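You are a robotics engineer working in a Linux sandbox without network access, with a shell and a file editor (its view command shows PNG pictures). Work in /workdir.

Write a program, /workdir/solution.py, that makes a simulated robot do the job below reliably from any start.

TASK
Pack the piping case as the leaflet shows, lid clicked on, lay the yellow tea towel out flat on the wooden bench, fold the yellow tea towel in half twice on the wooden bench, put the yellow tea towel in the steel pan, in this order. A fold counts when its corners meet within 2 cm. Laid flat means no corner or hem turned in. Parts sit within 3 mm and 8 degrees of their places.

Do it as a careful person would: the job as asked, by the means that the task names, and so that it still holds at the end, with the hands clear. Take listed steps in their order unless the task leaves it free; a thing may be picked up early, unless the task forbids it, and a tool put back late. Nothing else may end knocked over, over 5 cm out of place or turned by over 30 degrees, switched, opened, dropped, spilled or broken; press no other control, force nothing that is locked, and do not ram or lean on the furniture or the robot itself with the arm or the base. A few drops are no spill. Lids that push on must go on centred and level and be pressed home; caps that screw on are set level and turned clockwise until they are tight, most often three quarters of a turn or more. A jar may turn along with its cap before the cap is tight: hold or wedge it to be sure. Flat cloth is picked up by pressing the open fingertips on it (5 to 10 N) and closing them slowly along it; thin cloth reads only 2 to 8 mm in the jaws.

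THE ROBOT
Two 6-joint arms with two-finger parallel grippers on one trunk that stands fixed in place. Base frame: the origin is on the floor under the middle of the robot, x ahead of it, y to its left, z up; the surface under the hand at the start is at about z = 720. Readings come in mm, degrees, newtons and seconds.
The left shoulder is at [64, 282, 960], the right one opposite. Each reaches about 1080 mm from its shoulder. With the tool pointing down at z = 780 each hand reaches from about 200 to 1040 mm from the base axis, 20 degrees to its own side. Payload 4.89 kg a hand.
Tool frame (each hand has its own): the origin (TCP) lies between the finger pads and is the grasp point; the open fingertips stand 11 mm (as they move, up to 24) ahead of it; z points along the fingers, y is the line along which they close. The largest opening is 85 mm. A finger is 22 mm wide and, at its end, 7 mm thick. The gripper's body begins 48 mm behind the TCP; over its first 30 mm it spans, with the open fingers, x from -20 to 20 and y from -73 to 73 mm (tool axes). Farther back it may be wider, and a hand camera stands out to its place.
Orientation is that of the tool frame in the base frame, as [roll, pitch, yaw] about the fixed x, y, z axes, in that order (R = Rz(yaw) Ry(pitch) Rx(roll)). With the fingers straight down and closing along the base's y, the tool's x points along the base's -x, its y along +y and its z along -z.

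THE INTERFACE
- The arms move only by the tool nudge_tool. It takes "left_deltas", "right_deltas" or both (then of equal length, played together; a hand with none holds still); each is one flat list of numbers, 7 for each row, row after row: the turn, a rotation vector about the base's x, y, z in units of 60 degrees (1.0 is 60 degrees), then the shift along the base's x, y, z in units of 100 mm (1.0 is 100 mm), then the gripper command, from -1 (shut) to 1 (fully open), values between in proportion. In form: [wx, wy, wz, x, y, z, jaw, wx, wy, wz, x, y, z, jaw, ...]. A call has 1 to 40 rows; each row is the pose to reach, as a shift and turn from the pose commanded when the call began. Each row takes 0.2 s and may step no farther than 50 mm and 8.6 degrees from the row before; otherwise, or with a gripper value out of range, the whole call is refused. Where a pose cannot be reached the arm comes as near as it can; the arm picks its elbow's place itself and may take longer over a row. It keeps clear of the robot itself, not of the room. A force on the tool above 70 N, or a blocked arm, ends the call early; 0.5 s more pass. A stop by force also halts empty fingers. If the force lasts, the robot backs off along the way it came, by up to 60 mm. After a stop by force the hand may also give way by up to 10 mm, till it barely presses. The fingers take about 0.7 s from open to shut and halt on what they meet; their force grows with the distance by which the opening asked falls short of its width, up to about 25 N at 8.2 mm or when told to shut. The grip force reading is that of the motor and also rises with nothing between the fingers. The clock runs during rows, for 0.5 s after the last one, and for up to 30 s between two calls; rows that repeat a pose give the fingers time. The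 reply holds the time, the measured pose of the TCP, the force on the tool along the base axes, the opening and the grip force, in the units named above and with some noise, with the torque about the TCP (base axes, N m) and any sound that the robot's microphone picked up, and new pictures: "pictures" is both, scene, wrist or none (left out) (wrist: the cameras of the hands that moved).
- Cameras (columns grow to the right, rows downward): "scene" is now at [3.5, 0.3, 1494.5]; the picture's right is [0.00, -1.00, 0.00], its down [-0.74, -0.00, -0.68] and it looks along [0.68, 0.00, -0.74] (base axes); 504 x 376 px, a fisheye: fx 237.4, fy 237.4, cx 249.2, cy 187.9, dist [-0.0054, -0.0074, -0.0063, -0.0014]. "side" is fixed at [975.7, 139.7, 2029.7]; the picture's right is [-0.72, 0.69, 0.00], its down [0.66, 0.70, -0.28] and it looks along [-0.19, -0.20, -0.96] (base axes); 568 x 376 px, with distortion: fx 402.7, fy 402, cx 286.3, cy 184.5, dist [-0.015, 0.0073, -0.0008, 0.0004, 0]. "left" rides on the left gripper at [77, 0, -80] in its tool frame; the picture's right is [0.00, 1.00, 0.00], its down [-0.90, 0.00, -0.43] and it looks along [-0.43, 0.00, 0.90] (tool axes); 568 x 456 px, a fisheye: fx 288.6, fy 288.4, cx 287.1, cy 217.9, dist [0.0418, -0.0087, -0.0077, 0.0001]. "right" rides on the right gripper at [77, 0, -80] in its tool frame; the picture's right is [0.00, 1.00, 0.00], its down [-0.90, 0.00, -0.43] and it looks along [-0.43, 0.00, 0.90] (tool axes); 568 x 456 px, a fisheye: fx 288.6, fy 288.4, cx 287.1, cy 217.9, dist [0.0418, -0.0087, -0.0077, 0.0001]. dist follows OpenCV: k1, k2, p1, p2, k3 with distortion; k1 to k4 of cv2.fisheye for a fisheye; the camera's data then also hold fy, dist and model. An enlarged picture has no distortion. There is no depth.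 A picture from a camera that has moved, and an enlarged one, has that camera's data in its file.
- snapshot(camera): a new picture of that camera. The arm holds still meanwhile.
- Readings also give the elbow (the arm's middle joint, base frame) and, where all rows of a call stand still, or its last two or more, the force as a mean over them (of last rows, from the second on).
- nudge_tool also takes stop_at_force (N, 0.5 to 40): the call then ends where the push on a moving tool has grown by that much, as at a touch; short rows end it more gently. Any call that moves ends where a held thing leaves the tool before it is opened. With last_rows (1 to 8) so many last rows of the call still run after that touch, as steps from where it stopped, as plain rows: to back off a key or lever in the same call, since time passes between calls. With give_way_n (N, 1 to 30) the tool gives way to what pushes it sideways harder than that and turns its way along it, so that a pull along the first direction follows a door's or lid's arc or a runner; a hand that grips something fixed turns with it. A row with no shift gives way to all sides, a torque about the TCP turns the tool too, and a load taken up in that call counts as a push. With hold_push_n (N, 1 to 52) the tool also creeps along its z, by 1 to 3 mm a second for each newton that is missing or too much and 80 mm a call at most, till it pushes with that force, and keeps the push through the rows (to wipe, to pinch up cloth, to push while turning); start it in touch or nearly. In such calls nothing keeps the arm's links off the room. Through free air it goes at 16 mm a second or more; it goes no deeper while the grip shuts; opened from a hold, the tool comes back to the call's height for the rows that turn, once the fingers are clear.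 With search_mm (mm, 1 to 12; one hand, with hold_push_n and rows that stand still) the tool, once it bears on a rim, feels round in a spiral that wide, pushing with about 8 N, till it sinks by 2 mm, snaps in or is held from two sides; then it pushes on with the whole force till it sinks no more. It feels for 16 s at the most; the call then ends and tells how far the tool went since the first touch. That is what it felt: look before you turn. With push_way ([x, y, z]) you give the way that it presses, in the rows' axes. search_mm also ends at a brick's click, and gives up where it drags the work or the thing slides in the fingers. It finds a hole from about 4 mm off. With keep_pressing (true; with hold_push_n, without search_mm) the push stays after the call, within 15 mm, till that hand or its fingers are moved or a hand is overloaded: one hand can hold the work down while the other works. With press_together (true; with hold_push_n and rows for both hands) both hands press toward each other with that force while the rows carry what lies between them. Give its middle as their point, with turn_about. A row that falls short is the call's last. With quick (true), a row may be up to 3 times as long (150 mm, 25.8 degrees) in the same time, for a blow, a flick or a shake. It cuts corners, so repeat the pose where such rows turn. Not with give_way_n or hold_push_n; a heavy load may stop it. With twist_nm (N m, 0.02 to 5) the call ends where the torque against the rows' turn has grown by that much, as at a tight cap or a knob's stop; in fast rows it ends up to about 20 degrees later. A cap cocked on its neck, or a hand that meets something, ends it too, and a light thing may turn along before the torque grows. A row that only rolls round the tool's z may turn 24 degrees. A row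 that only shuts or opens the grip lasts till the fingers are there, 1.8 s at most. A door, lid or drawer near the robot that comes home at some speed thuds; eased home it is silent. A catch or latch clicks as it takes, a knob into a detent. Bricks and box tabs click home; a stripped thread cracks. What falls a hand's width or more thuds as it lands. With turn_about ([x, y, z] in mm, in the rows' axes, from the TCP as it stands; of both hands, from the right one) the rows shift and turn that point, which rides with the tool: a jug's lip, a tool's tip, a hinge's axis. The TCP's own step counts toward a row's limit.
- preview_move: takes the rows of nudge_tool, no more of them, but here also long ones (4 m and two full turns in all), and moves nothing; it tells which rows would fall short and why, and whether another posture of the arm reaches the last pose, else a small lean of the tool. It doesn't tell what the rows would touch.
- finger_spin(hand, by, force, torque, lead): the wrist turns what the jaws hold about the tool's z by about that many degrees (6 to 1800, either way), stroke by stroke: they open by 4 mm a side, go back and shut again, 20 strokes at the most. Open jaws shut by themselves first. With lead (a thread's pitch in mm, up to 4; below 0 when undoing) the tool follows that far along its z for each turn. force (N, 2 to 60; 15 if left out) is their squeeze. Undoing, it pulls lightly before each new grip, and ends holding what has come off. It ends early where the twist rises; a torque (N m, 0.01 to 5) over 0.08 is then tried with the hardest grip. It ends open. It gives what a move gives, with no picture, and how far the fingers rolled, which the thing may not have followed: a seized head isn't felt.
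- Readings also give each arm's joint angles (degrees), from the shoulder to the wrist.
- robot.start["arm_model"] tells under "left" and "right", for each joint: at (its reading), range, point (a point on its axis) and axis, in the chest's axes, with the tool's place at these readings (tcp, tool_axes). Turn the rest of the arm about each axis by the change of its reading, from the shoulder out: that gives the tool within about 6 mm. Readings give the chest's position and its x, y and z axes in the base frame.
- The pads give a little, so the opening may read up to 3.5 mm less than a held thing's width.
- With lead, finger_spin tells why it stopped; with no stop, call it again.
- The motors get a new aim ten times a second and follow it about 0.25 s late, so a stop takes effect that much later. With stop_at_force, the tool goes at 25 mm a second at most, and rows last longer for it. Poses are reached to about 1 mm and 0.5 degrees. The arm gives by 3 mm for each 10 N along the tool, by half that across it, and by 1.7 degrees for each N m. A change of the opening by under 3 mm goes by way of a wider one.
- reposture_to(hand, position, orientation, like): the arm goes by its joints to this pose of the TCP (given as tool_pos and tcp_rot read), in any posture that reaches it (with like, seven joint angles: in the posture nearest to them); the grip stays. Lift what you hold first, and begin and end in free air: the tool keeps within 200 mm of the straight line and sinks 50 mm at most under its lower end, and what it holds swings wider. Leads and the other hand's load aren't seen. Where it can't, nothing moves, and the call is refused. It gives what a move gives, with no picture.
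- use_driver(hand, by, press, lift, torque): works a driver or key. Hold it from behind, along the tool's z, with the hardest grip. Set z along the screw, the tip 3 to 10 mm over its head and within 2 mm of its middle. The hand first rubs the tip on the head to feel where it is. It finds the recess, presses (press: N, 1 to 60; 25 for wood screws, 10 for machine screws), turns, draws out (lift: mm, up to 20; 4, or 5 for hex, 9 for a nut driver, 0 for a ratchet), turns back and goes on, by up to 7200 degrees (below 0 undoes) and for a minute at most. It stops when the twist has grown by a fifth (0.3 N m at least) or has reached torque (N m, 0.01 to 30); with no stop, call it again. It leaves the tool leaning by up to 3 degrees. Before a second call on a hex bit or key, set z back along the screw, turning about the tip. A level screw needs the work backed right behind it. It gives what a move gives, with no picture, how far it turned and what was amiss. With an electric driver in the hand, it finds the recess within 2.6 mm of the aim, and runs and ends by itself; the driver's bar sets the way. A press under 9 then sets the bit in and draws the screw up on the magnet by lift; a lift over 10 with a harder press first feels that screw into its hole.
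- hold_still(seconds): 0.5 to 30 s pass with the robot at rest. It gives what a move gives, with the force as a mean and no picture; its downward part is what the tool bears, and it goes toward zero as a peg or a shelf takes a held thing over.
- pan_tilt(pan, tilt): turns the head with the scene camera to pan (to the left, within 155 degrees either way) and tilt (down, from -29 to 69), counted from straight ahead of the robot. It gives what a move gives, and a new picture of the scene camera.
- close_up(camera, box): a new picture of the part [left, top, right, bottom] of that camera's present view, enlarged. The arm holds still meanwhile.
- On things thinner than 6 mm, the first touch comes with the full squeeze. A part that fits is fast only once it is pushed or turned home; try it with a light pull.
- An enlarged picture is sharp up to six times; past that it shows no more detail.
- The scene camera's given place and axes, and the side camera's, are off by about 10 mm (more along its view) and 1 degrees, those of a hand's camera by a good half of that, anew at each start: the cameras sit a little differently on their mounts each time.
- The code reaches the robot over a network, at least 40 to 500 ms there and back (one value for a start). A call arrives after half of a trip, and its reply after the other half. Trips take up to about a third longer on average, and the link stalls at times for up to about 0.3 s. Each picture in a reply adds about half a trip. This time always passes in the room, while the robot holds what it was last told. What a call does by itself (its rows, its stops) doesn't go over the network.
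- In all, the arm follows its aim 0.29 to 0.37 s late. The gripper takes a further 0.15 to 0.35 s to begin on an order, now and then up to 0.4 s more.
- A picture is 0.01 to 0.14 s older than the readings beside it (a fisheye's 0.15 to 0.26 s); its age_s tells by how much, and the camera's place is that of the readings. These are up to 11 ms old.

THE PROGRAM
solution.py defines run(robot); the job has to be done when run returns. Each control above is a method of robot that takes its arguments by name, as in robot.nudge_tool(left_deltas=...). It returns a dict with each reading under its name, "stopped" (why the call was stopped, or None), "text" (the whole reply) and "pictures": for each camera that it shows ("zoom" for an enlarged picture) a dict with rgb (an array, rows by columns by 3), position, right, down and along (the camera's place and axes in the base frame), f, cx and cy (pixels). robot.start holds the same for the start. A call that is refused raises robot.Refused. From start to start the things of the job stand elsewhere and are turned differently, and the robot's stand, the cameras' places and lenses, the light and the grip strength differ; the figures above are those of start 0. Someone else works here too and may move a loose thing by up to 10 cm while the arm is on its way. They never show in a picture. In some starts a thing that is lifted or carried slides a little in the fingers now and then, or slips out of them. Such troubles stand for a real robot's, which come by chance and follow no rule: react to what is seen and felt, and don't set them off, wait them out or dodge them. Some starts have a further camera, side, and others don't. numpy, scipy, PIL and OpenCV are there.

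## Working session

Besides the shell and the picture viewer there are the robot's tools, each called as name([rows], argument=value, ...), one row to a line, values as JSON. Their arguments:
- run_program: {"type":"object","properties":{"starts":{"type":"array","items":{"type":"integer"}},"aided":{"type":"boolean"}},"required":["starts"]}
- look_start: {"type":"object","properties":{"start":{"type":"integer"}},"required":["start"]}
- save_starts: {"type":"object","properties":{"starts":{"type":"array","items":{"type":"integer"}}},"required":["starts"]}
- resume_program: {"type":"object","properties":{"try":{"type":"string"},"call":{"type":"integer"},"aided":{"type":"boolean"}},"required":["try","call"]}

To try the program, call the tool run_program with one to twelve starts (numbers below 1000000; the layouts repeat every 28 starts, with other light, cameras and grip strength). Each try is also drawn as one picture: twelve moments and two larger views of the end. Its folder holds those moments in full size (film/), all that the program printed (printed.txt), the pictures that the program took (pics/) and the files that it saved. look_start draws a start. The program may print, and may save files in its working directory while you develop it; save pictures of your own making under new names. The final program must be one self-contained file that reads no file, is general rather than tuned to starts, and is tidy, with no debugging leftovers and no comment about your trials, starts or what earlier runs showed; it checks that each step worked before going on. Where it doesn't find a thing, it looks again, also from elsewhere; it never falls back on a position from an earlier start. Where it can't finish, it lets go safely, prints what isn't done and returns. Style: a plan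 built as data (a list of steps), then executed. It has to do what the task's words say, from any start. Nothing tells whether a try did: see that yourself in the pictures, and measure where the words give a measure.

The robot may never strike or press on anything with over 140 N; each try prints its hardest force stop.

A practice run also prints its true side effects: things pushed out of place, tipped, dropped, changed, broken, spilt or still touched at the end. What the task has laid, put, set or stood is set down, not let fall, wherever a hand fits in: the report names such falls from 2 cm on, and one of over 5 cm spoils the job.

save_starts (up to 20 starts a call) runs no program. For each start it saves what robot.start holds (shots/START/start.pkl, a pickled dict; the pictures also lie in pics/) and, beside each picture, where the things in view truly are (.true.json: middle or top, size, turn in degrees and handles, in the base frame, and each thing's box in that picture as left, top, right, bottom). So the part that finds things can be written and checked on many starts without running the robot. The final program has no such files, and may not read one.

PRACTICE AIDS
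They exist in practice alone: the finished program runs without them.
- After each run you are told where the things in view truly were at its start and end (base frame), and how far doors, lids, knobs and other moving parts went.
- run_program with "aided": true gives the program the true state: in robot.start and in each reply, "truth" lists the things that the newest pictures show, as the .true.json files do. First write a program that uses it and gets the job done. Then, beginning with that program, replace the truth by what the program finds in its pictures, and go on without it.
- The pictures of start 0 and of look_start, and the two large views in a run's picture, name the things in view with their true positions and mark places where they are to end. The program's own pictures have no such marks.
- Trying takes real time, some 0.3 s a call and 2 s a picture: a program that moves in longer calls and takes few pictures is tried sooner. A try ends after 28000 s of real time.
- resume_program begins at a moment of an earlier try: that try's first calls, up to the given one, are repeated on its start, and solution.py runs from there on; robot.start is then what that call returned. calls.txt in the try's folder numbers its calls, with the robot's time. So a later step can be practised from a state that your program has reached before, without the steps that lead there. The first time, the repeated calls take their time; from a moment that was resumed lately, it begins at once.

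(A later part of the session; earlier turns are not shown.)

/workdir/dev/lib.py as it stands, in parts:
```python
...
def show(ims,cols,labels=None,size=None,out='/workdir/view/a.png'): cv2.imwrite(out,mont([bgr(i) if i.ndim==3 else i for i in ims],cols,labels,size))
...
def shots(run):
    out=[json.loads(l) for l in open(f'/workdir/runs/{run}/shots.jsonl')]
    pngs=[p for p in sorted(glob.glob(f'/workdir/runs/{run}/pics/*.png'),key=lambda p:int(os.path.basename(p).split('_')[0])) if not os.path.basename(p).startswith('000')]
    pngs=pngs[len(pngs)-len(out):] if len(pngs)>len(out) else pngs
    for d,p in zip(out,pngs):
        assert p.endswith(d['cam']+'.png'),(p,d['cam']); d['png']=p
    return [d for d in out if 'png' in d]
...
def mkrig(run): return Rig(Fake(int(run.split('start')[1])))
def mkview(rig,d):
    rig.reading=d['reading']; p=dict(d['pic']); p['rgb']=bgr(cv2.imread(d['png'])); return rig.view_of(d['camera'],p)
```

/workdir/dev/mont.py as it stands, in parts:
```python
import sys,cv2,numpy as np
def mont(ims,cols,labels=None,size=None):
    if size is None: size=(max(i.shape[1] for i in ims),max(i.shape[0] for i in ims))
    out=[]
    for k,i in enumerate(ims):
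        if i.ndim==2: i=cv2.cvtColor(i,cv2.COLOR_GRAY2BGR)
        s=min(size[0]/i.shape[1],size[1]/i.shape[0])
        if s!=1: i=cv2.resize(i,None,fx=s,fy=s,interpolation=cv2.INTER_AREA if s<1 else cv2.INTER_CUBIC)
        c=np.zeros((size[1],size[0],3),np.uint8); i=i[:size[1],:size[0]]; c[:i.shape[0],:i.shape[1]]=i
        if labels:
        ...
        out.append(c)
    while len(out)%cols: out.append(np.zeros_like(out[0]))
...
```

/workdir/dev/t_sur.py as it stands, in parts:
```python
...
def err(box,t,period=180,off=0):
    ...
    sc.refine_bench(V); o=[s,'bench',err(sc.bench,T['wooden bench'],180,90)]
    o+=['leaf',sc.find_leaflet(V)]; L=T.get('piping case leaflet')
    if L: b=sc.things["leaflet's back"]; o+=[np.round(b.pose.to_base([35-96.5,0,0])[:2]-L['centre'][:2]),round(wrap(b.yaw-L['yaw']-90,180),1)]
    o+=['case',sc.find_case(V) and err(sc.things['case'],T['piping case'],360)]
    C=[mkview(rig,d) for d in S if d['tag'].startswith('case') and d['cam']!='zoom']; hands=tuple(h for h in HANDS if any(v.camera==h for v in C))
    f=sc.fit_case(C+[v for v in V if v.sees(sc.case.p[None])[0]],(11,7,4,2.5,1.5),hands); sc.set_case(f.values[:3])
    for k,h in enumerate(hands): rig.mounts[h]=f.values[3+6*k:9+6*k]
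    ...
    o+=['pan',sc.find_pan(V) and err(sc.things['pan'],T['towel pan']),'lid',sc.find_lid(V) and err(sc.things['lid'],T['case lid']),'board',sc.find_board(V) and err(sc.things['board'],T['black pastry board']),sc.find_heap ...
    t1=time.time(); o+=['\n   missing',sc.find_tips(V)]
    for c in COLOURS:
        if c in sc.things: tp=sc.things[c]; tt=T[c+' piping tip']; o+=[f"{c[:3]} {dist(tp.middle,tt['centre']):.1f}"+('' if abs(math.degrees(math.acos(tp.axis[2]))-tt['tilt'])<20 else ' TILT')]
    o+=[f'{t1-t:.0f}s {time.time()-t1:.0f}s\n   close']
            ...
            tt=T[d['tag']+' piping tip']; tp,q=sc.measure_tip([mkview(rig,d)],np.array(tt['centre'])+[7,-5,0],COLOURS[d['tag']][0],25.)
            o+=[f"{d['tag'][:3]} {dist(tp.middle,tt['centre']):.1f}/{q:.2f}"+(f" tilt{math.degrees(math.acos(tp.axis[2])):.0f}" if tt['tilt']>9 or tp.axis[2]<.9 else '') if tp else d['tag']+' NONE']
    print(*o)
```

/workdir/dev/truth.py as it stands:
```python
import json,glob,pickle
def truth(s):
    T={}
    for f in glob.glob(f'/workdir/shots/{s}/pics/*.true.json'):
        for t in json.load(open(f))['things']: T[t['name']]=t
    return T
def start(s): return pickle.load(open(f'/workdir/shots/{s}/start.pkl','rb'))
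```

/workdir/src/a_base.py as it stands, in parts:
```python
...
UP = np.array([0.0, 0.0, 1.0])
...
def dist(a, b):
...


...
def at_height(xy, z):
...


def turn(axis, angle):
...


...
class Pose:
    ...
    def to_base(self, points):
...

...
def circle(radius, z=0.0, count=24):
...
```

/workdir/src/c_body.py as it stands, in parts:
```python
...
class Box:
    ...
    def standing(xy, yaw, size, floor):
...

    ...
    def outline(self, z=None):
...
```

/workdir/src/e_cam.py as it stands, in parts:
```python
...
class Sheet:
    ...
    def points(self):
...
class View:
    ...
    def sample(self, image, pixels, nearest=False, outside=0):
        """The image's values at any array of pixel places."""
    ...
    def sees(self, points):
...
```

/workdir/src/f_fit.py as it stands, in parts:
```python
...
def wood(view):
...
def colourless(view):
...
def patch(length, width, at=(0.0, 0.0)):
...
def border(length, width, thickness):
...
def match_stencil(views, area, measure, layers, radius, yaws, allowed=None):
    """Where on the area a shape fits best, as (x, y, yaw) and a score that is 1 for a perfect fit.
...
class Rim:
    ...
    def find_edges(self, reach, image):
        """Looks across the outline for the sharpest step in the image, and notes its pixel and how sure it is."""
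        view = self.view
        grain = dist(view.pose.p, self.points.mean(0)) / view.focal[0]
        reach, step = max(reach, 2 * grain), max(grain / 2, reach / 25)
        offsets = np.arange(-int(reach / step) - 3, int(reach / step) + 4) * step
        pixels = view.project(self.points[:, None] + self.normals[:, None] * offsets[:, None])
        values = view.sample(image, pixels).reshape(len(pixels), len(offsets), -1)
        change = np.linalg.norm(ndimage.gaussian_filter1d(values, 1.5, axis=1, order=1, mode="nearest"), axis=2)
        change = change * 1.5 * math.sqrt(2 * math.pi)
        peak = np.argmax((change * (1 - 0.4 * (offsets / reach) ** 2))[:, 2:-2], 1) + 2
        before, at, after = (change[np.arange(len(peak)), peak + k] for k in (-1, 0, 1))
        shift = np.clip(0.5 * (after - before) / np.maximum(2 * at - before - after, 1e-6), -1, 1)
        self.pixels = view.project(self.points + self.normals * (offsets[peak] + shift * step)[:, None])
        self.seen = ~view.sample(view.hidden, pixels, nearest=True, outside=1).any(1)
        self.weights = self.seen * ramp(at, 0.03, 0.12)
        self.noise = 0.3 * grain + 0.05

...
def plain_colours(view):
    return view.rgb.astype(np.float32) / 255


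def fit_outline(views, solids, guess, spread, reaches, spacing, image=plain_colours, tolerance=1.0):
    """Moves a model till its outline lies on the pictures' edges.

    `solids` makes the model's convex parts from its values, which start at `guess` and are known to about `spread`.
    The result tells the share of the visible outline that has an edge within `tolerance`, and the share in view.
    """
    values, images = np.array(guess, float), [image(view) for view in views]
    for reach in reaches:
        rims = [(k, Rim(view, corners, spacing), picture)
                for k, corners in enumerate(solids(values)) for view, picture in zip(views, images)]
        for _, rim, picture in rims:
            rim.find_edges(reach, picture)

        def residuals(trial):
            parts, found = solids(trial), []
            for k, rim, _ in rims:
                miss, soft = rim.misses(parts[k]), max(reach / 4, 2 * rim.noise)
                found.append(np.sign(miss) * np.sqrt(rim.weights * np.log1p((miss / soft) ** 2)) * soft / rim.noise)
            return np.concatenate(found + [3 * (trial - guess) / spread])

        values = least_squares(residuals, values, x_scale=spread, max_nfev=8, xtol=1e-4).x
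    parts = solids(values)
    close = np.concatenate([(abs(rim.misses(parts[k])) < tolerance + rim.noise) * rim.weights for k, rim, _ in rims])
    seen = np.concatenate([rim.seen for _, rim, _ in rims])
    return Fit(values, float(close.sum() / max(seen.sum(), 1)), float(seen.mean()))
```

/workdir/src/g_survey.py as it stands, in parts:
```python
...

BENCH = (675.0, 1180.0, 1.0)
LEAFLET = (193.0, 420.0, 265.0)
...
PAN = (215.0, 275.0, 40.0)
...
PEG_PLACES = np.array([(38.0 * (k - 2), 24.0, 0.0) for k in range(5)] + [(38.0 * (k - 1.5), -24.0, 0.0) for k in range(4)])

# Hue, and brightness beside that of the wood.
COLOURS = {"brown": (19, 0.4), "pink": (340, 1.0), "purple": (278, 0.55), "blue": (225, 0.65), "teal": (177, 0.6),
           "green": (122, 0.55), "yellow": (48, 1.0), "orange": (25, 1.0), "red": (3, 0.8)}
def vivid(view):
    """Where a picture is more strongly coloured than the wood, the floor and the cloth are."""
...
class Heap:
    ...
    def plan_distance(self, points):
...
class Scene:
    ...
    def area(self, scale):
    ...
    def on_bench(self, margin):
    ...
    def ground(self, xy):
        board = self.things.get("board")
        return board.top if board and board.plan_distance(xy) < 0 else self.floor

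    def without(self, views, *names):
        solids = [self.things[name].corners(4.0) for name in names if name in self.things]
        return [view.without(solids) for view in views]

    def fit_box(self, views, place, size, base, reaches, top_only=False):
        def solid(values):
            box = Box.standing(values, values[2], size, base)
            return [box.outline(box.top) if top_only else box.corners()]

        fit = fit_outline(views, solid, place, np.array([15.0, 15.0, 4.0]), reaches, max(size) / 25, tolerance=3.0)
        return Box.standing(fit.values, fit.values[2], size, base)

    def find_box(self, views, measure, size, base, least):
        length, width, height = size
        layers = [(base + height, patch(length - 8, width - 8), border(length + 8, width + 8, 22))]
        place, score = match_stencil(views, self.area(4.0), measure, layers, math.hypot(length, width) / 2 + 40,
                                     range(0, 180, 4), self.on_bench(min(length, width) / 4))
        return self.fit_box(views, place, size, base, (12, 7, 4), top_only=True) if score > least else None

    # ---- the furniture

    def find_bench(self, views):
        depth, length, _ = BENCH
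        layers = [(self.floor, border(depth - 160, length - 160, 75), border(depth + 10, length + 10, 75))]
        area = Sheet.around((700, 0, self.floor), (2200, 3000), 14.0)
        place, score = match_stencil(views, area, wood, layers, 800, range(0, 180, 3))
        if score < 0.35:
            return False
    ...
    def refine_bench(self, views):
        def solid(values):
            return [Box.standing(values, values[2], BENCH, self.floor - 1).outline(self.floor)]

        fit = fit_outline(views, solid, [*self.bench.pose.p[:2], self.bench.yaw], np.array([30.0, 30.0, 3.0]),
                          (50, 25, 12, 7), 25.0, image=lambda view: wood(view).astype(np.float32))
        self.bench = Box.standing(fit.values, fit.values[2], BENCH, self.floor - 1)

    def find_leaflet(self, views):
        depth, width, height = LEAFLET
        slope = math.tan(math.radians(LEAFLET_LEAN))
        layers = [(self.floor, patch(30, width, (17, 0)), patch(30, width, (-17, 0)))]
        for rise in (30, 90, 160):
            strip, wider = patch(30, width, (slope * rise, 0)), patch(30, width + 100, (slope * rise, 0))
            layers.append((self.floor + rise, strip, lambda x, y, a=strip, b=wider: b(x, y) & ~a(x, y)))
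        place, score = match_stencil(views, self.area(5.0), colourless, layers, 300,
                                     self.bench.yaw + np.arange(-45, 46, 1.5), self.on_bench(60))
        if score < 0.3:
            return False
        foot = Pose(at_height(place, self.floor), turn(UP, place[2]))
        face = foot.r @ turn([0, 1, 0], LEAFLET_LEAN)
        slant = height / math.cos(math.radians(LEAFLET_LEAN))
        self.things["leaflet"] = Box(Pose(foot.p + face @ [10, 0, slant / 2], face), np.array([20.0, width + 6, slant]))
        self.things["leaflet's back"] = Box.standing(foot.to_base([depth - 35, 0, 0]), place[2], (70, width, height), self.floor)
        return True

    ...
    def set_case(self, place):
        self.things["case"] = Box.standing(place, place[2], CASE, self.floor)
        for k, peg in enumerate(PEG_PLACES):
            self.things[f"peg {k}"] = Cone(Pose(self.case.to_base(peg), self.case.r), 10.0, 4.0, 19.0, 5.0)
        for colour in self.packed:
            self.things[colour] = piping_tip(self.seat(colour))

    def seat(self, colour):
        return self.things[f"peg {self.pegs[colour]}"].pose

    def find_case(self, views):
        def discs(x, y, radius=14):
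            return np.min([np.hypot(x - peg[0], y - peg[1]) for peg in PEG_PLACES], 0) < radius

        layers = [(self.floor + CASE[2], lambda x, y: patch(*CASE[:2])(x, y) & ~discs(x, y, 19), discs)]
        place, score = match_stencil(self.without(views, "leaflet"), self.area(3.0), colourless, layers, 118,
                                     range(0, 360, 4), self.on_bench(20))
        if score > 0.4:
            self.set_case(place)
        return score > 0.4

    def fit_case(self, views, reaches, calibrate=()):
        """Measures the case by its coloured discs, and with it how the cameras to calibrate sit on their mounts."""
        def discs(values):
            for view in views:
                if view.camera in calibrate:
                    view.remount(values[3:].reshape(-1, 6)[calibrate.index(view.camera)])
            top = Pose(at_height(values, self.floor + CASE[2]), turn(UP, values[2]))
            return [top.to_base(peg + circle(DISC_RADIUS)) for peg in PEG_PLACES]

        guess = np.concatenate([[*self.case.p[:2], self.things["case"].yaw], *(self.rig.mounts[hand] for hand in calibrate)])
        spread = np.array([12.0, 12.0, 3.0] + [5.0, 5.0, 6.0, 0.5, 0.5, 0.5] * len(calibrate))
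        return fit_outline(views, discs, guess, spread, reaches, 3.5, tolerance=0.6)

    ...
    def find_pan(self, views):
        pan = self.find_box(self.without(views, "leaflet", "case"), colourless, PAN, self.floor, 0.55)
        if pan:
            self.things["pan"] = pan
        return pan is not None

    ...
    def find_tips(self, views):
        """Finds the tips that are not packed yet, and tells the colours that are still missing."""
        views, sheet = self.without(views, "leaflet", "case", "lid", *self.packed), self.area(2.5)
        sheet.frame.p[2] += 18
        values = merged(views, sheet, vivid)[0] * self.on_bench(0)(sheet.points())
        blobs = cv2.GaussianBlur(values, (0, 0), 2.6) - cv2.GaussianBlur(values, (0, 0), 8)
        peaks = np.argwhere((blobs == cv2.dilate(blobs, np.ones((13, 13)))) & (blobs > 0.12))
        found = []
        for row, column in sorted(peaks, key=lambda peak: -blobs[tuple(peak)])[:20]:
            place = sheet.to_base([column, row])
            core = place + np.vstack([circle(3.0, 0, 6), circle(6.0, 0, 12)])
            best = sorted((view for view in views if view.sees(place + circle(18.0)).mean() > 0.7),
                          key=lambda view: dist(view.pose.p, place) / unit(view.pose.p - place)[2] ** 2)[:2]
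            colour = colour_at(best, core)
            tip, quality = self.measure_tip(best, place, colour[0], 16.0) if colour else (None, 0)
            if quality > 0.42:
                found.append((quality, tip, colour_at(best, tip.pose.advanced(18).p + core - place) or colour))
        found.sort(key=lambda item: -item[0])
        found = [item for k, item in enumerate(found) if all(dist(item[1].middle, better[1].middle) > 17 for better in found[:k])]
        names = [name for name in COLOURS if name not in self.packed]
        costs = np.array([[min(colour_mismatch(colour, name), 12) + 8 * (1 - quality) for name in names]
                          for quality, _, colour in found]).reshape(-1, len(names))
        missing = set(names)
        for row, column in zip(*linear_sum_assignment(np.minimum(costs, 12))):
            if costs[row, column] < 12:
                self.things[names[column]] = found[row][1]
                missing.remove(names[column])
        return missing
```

View /workdir/view/a.png

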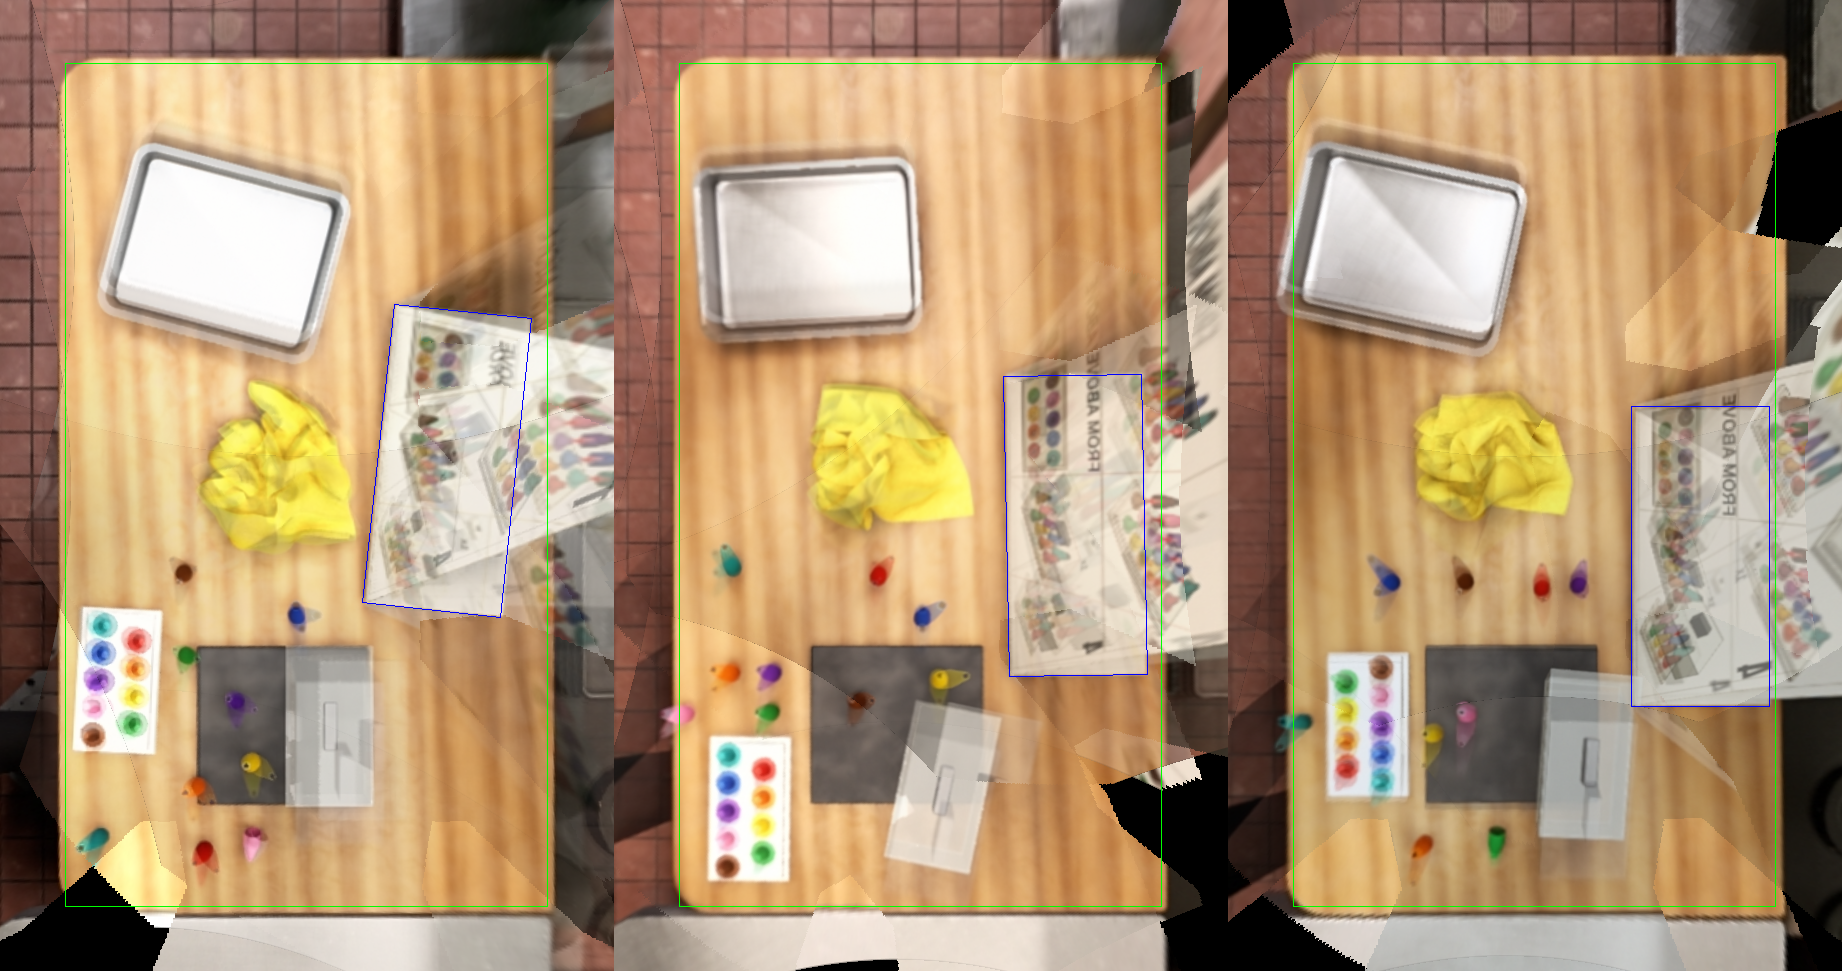

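```bash
cd /workdir && python - <<'E'
s=open('src/f_fit.py').read()
s=s.replace('''        """Looks across the outline for the sharpest step in the image, and notes its pixel and how sure it is."""''','''        """Looks across the outline for the sharpest step in colour, or the sharpest fall of a measure."""''')
s=s.replace('''        values = view.sample(image, pixels).reshape(len(pixels), len(offsets), -1)
        change = np.linalg.norm(ndimage.gaussian_filter1d(values, 1.5, axis=1, order=1, mode="nearest"), axis=2)
        change = change * 1.5 * math.sqrt(2 * math.pi)
''','''        change = 3.8 * ndimage.gaussian_filter1d(view.sample(image, pixels), 1.5, axis=1, order=1, mode="nearest")
        change = np.linalg.norm(change, axis=2) if image.ndim == 3 else -0.4 * change
''')
s=s.replace("[image(view) for view in views]","[image(view).astype(np.float32) for view in views]").replace("return view.rgb.astype(np.float32) / 255","return view.rgb / 255")
open('src/f_fit.py','w').write(s)
s=open('src/g_survey.py').read()
s=s.replace("BENCH = (675.0, 1180.0, 1.0)","BENCH = (695.0, 1200.0, 1.0)")
s=s.replace("25.0, image=lambda view: wood(view).astype(np.float32))","25.0, wood)")
s=s.replace('''        return board.top if board and board.plan_distance(xy) < 0 else self.floor''','''        return board.top if board and board.plan_distance(xy) < 6 else self.floor''')
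s=s.replace('''    def without(self, views, *names):
        solids = [self.things[name].corners(4.0) for''','''    def without(self, views, *names, margin=4.0):
        solids = [self.things[name].corners(margin) for''')
a=s.index("    def fit_box("); b=s.index("    # ---- the furniture")
s=s[:a]+'''    def find_box(self, views, measure, size, base, least):
        """A box of this size whose top shows high in the measure; None if none scores at least so much."""
        def top(values):
            return [Box.standing(values, values[2], size, base).outline(base + height)]

        length, width, height = size
        layers = [(base + height, patch(length - 8, width - 8), border(length + 8, width + 8, 22))]
        place, score = match_stencil(views, self.area(4.0), measure, layers, math.hypot(length, width) / 2 + 40,
                                     range(0, 180, 4), self.on_bench(min(length, width) / 4))
        if score < least:
            return None
        place = fit_outline(views, top, place, np.array([15.0, 15.0, 4.0]), (14, 8, 5), 9.0, measure).values
        return Box.standing(place, place[2], size, base)

'''+s[b:]
s=s.replace('''        place, score = match_stencil(views, self.area(5.0), colourless, layers, 300,
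                                     self.bench.yaw + np.arange(-45, 46, 1.5), self.on_bench(60))
        if score < 0.3:
            return False
''','''
        def front(values):
            corners = [(slope * rise, side * width / 2, rise) for side in (-1, 1) for rise in (0, height)]
            return [Pose(at_height(values, self.floor), turn(UP, values[2])).to_base(corners)]

        views = self.without(views, "pan", "case")
        place, score = match_stencil(views, self.area(5.0), colourless, layers, 300,
                                     self.bench.yaw + np.arange(-45, 46, 3), self.on_bench(60))
        if score < 0.3:
            return False
        place = fit_outline(views, front, place, np.array([20.0, 20.0, 8.0]), (35, 20, 10), 15.0, colourless).values
''')
s=s.replace('match_stencil(self.without(views, "leaflet"), self.area(3.0), colourless, layers, 118,','match_stencil(views, self.area(3.0), colourless, layers, 118,')
s=s.replace("def fit_case(self, views, reaches, calibrate=()):","def fit_case(self, views, calibrate=()):")
s=s.replace('''        return fit_outline(views, discs, guess, spread, reaches, 3.5, tolerance=0.6)''','''        rough = fit_outline(views, discs, guess, spread, (17, 12, 8, 5) if calibrate else (6, 3), 6.0, lambda view: -colourless(view))
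        return fit_outline(views, discs, rough.values, spread, (3, 1.5), 3.5, tolerance=0.6)''')
s=s.replace('''self.find_box(self.without(views, "leaflet", "case"), colourless, PAN, self.floor, 0.55)''','''self.find_box(self.without(views, "leaflet", "case"), pale, PAN, self.floor, 0.55)''')
s=s.replace('''        views, sheet = self.without(views, "leaflet", "case", "lid", *self.packed), self.area(2.5)
''','''        views = self.without(self.without(views, "leaflet", "lid", *self.packed), "case", *PEGS, margin=-1.0)
        sheet = self.area(2.5)
''')
s=s.replace("self.on_bench(0)(sheet.points())","self.on_bench(-15)(sheet.points())")
s=s.replace('''
# Hue, and''','''PEGS = [f"peg {k}" for k in range(len(PEG_PLACES))]

# Hue, and''')
s=s.replace('''        for k, peg in enumerate(PEG_PLACES):
            self.things[f"peg {k}"] = ''','''        for name, peg in zip(PEGS, PEG_PLACES):
            self.things[name] = ''').replace('self.things[f"peg {self.pegs[colour]}"]','self.things[PEGS[self.pegs[colour]]]')
s=s.replace("view.sees(place + circle(18.0)).mean() > 0.7","view.sees(place + circle(14.0)).mean() > 0.6")
open('src/g_survey.py','w').write(s)
s=open('dev/t_sur.py').read()
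s=s.replace("(11,7,4,2.5,1.5),hands","hands").replace("    o+=['leaf',sc.find_leaflet(V)]","    o+=['case',sc.find_case(V) and err(sc.things['case'],T['piping case'],360),sc.find_pan(V)]\n    o+=['leaf',sc.find_leaflet(V)]").replace("    o+=['case',sc.find_case(V) and err(sc.things['case'],T['piping case'],360)]\n","")
s=s.replace("""if c in sc.things: tp""","""if c in sc.things and dist(sc.things[c].middle,T[c+' piping tip']['centre'])>3: tp""").replace("""            o+=[f"{d['tag'][:3]} {dist(tp""","""            if not tp or dist(tp.middle,tt['centre'])>1.6 or q<.6: o+=[f"{d['tag'][:3]} {dist(tp""").replace("'\\n   missing'","'missing'").replace("s\\n   close","s close")
open('dev/t_sur.py','w').write(s)
E
(python dev/t_sur.py 0 1 2 4 7 8 > /tmp/a.txt 2>&1 & python dev/t_sur.py 9 11 18 21 22 26 > /tmp/b.txt 2>&1; wait); cat /tmp/a.txt /tmp/b.txt
```

```text
0 bench 9,10,-0.5 case 8,1,2.0 True leaf True [7. 5.] -0.9 1,-0,-0.1 0.94 True pan 5,9,-0.4 lid -3,-4,0.7 board 3,-0,-0.2 True missing set() pin 4.6 6s 4s close
1 bench 1,1,0.2 case -1,-2,-2.0 True leaf True [ 7. -5.] 0.3 -0,-1,-0.1 0.96 True pan 7,-7,0.2 lid -6,-8,0.9 board 1,-4,0.0 True missing set() pin 3.3 yel 4.1 6s 5s close
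2 bench 2,3,0.8 case -0,2,3.0 True leaf True [11.  7.] -0.0 -0,0,-0.4 0.89 True pan -12,6,-0.2 lid -3,-3,-0.3 board 2,-3,0.1 True missing set() 7s 5s close
4 bench 2,2,-0.7 case 6,-1,-2.0 True leaf True [1. 5.] 0.4 -0,1,0.1 0.95 True pan 8,6,-0.0 lid -3,-2,-0.2 board 2,-0,0.3 True missing set() red 4.1 6s 4s close gre 13.8/0.76 tilt104
7 bench -15,1,-0.1 case -13,-2,1.0 True leaf True [-0. -5.] -0.1 -1,-0,-0.0 0.97 True pan 4,8,-0.2 lid 1,-2,0.6 board 2,1,-0.2 True missing set() 5s 4s close gre 1.9/0.78 bro 1.8/0.74
8 bench -1,2,-0.5 case -2,2,1.0 True leaf True [-0.  2.] 0.5 -1,-0,0.1 0.92 True pan 5,6,-0.1 lid -8,-10,-0.4 board 1,-3,-0.2 True missing set() 6s 4s close red 2.9/0.88 bro 1.1/0.57
9 bench -1,-1,0.2 case -1,6,1.0 True leaf True [4. 0.] -0.8 -0,-1,-0.4 0.96 True pan 1,8,0.4 lid -2,-5,0.2 board 5,2,-0.4 True missing set() red 3.0 4s 5s close
11 bench -7,4,0.0 case 14,3,1.0 True leaf True [10. 10.] 2.5 -0,1,-0.0 0.96 True pan 1,10,-0.2 lid -1,-1,-0.1 board 4,0,-0.1 True missing {'teal'} ora 182.4 red 59.9 6s 4s close bro 0.7/0.57
18 bench -2,-7,1.2 case 46,-1,-179.0 True leaf True [ 2. -5.] -0.0 48,-3,179.8 0.57 False pan 2,9,-0.7 lid -3,-5,-0.1 board 3,-1,-0.3 True missing set() 7s 5s close
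21 bench -2,-11,-0.1 case -3,-5,2.0 True leaf True [2. 3.] -0.5 -1,0,-0.2 0.85 True pan -10,-5,0.2 lid 1,-4,-0.4 board 2,2,0.1 True missing set() gre 11.5 TILT ora 351.2 4s 5s close bro 1.7/0.80
22 bench -0,1,0.1 case -1,2,-2.0 True leaf True [5. 4.] 0.8 1,0,-0.1 0.88 True pan 6,9,0.4 lid -2,1,-0.3 board 3,2,0.2 True missing set() 6s 5s close
26 bench -6,-7,0.0 case 1,3,1.0 True leaf True [2. 9.] 0.2 -1,-0,0.1 0.84 True pan 9,5,0.6 lid -3,1,0.1 board 4,3,0.3 True missing set() 8s 4s close
```

```bash
cd /workdir && python - <<'E'
exec(open('/workdir/dev/lib.py').read())
print(truth(11).get('teal piping tip'), shots('010_start11')[-1]['truth'].get('teal piping tip'))
ims=[];lab=[]
for s,tags in ((11,('survey0','survey330','red','orange')),(21,('survey330',)),(4,('green',))):
    r=f'010_start{s}'; S=shots(r); rig=mkrig(r)
    for d in S:
        if d['tag'] in tags and d['cam']!='zoom':
            v=mkview(rig,d); ims.append(v.rgb); lab.append(f"{s} {d['camera']} {d['tag']}")
            if d['tag']=='survey330' and s==11: ims.append((vivid(v)*255).astype(np.uint8)); lab.append('vivid')
show(ims,4,lab,(500,401))
E
```

```text
None None
```

View /workdir/view/a.png

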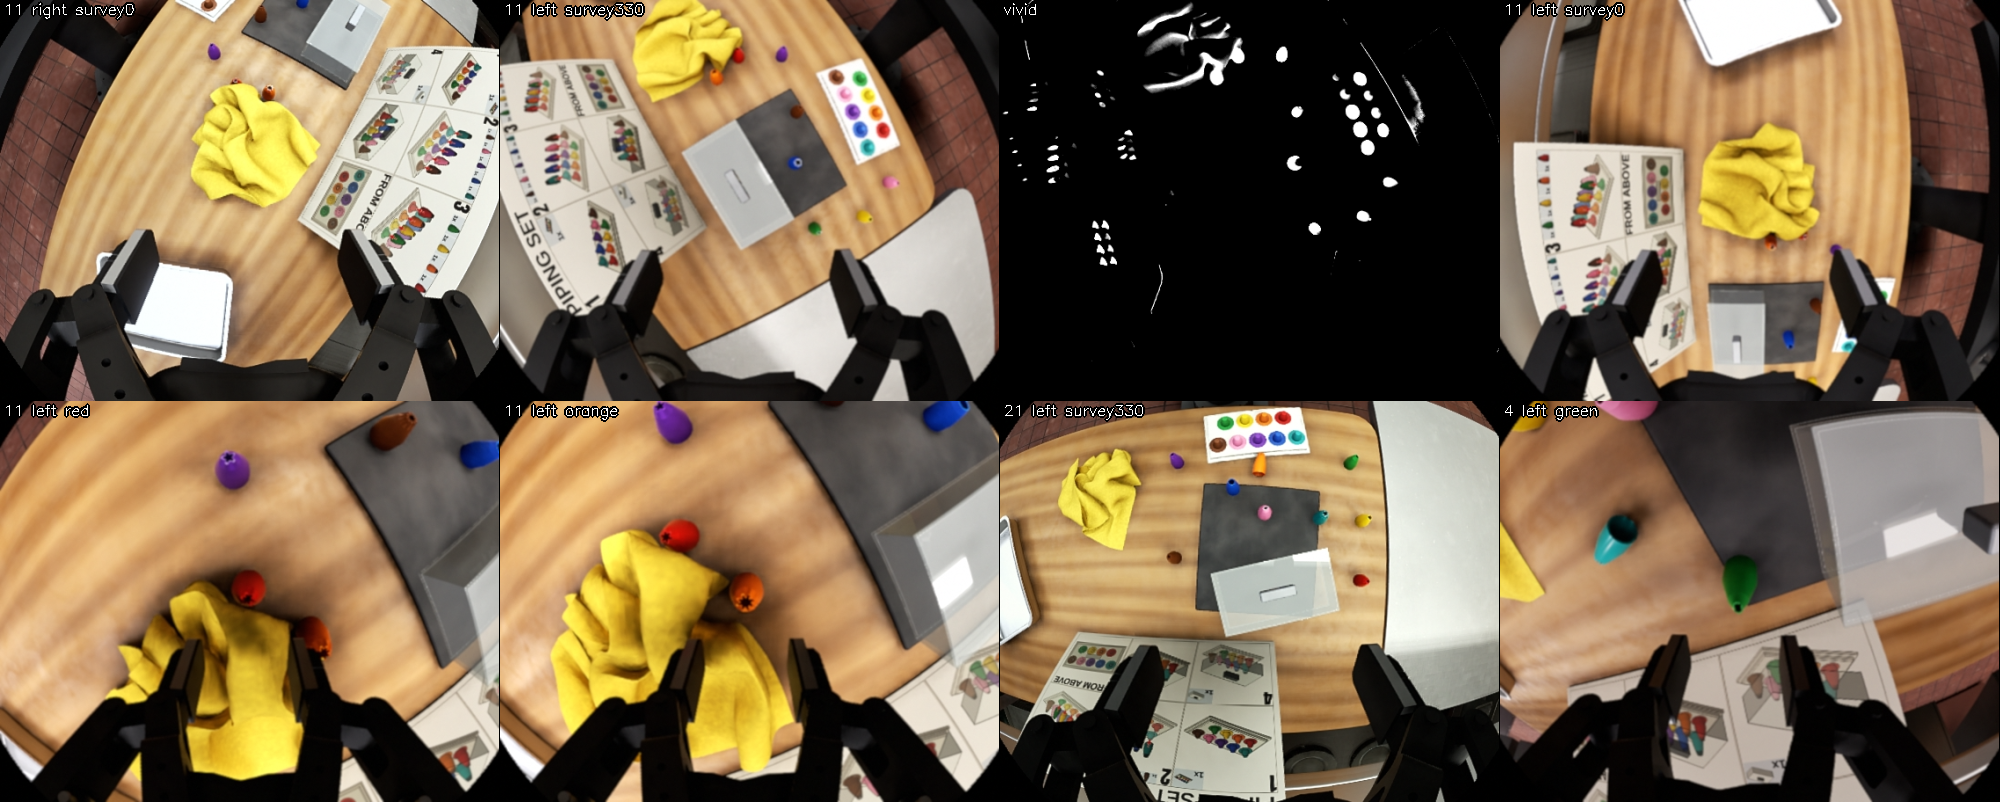

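```bash
cd /workdir && python - <<'E'
exec(open('/workdir/dev/lib.py').read())
for s in range(28):
    T=truth(s); miss=[c for c in COLOURS if c+' piping tip' not in T]
    m=T['yellow tea towel']['centre']
    near=[(c,round(dist(T[c+' piping tip']['centre'][:2],m[:2]))) for c in COLOURS if c not in miss and dist(T[c+' piping tip']['centre'][:2],m[:2])<165]
    P=[(c,np.array(T[c+' piping tip']['centre'])) for c in COLOURS if c not in miss]
    pair=[(a[:3],b[:3],round(dist(p[:2],q[:2]))) for i,(a,p) in enumerate(P) for b,q in P[:i] if dist(p[:2],q[:2])<45]
    if miss or near or pair: print(s,'missing',miss,'near towel',near,'pairs',pair)
E
grep -h '"teal' runs/008_start11/*.txt | head -3 | cut -c1-300; grep -c . runs/008_start11/log.txt; python dev/mont.py view/a.png 2 900 700 $(ls runs/008_start11/film/* | sed -n '6p;12p')
```

```text
0 missing [] near towel [('purple', 126)] pairs [('gre', 'pin', 40)]
1 missing [] near towel [('blue', 131)] pairs [('tea', 'pin', 37)]
5 missing [] near towel [('pink', 147), ('purple', 105), ('blue', 119), ('red', 152)] pairs [('pur', 'pin', 44)]
7 missing [] near towel [('orange', 148)] pairs []
9 missing [] near towel [('brown', 144)] pairs []
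10 missing [] near towel [] pairs [('tea', 'blu', 34)]
11 missing ['teal'] near towel [('orange', 103), ('red', 106)] pairs []
12 missing [] near towel [('purple', 154)] pairs []
13 missing [] near towel [('pink', 145), ('green', 111)] pairs [('red', 'blu', 24)]
14 missing [] near towel [('brown', 154), ('green', 141)] pairs []
15 missing ['green'] near towel [('yellow', 129)] pairs []
16 missing [] near towel [('green', 129)] pairs []
17 missing [] near towel [('green', 157)] pairs []
24 missing [] near towel [('teal', 156)] pairs []
25 missing [] near towel [('purple', 128)] pairs []
26 missing [] near towel [('red', 164)] pairs []
27 missing [] near towel [('purple', 164)] pairs []
76
```

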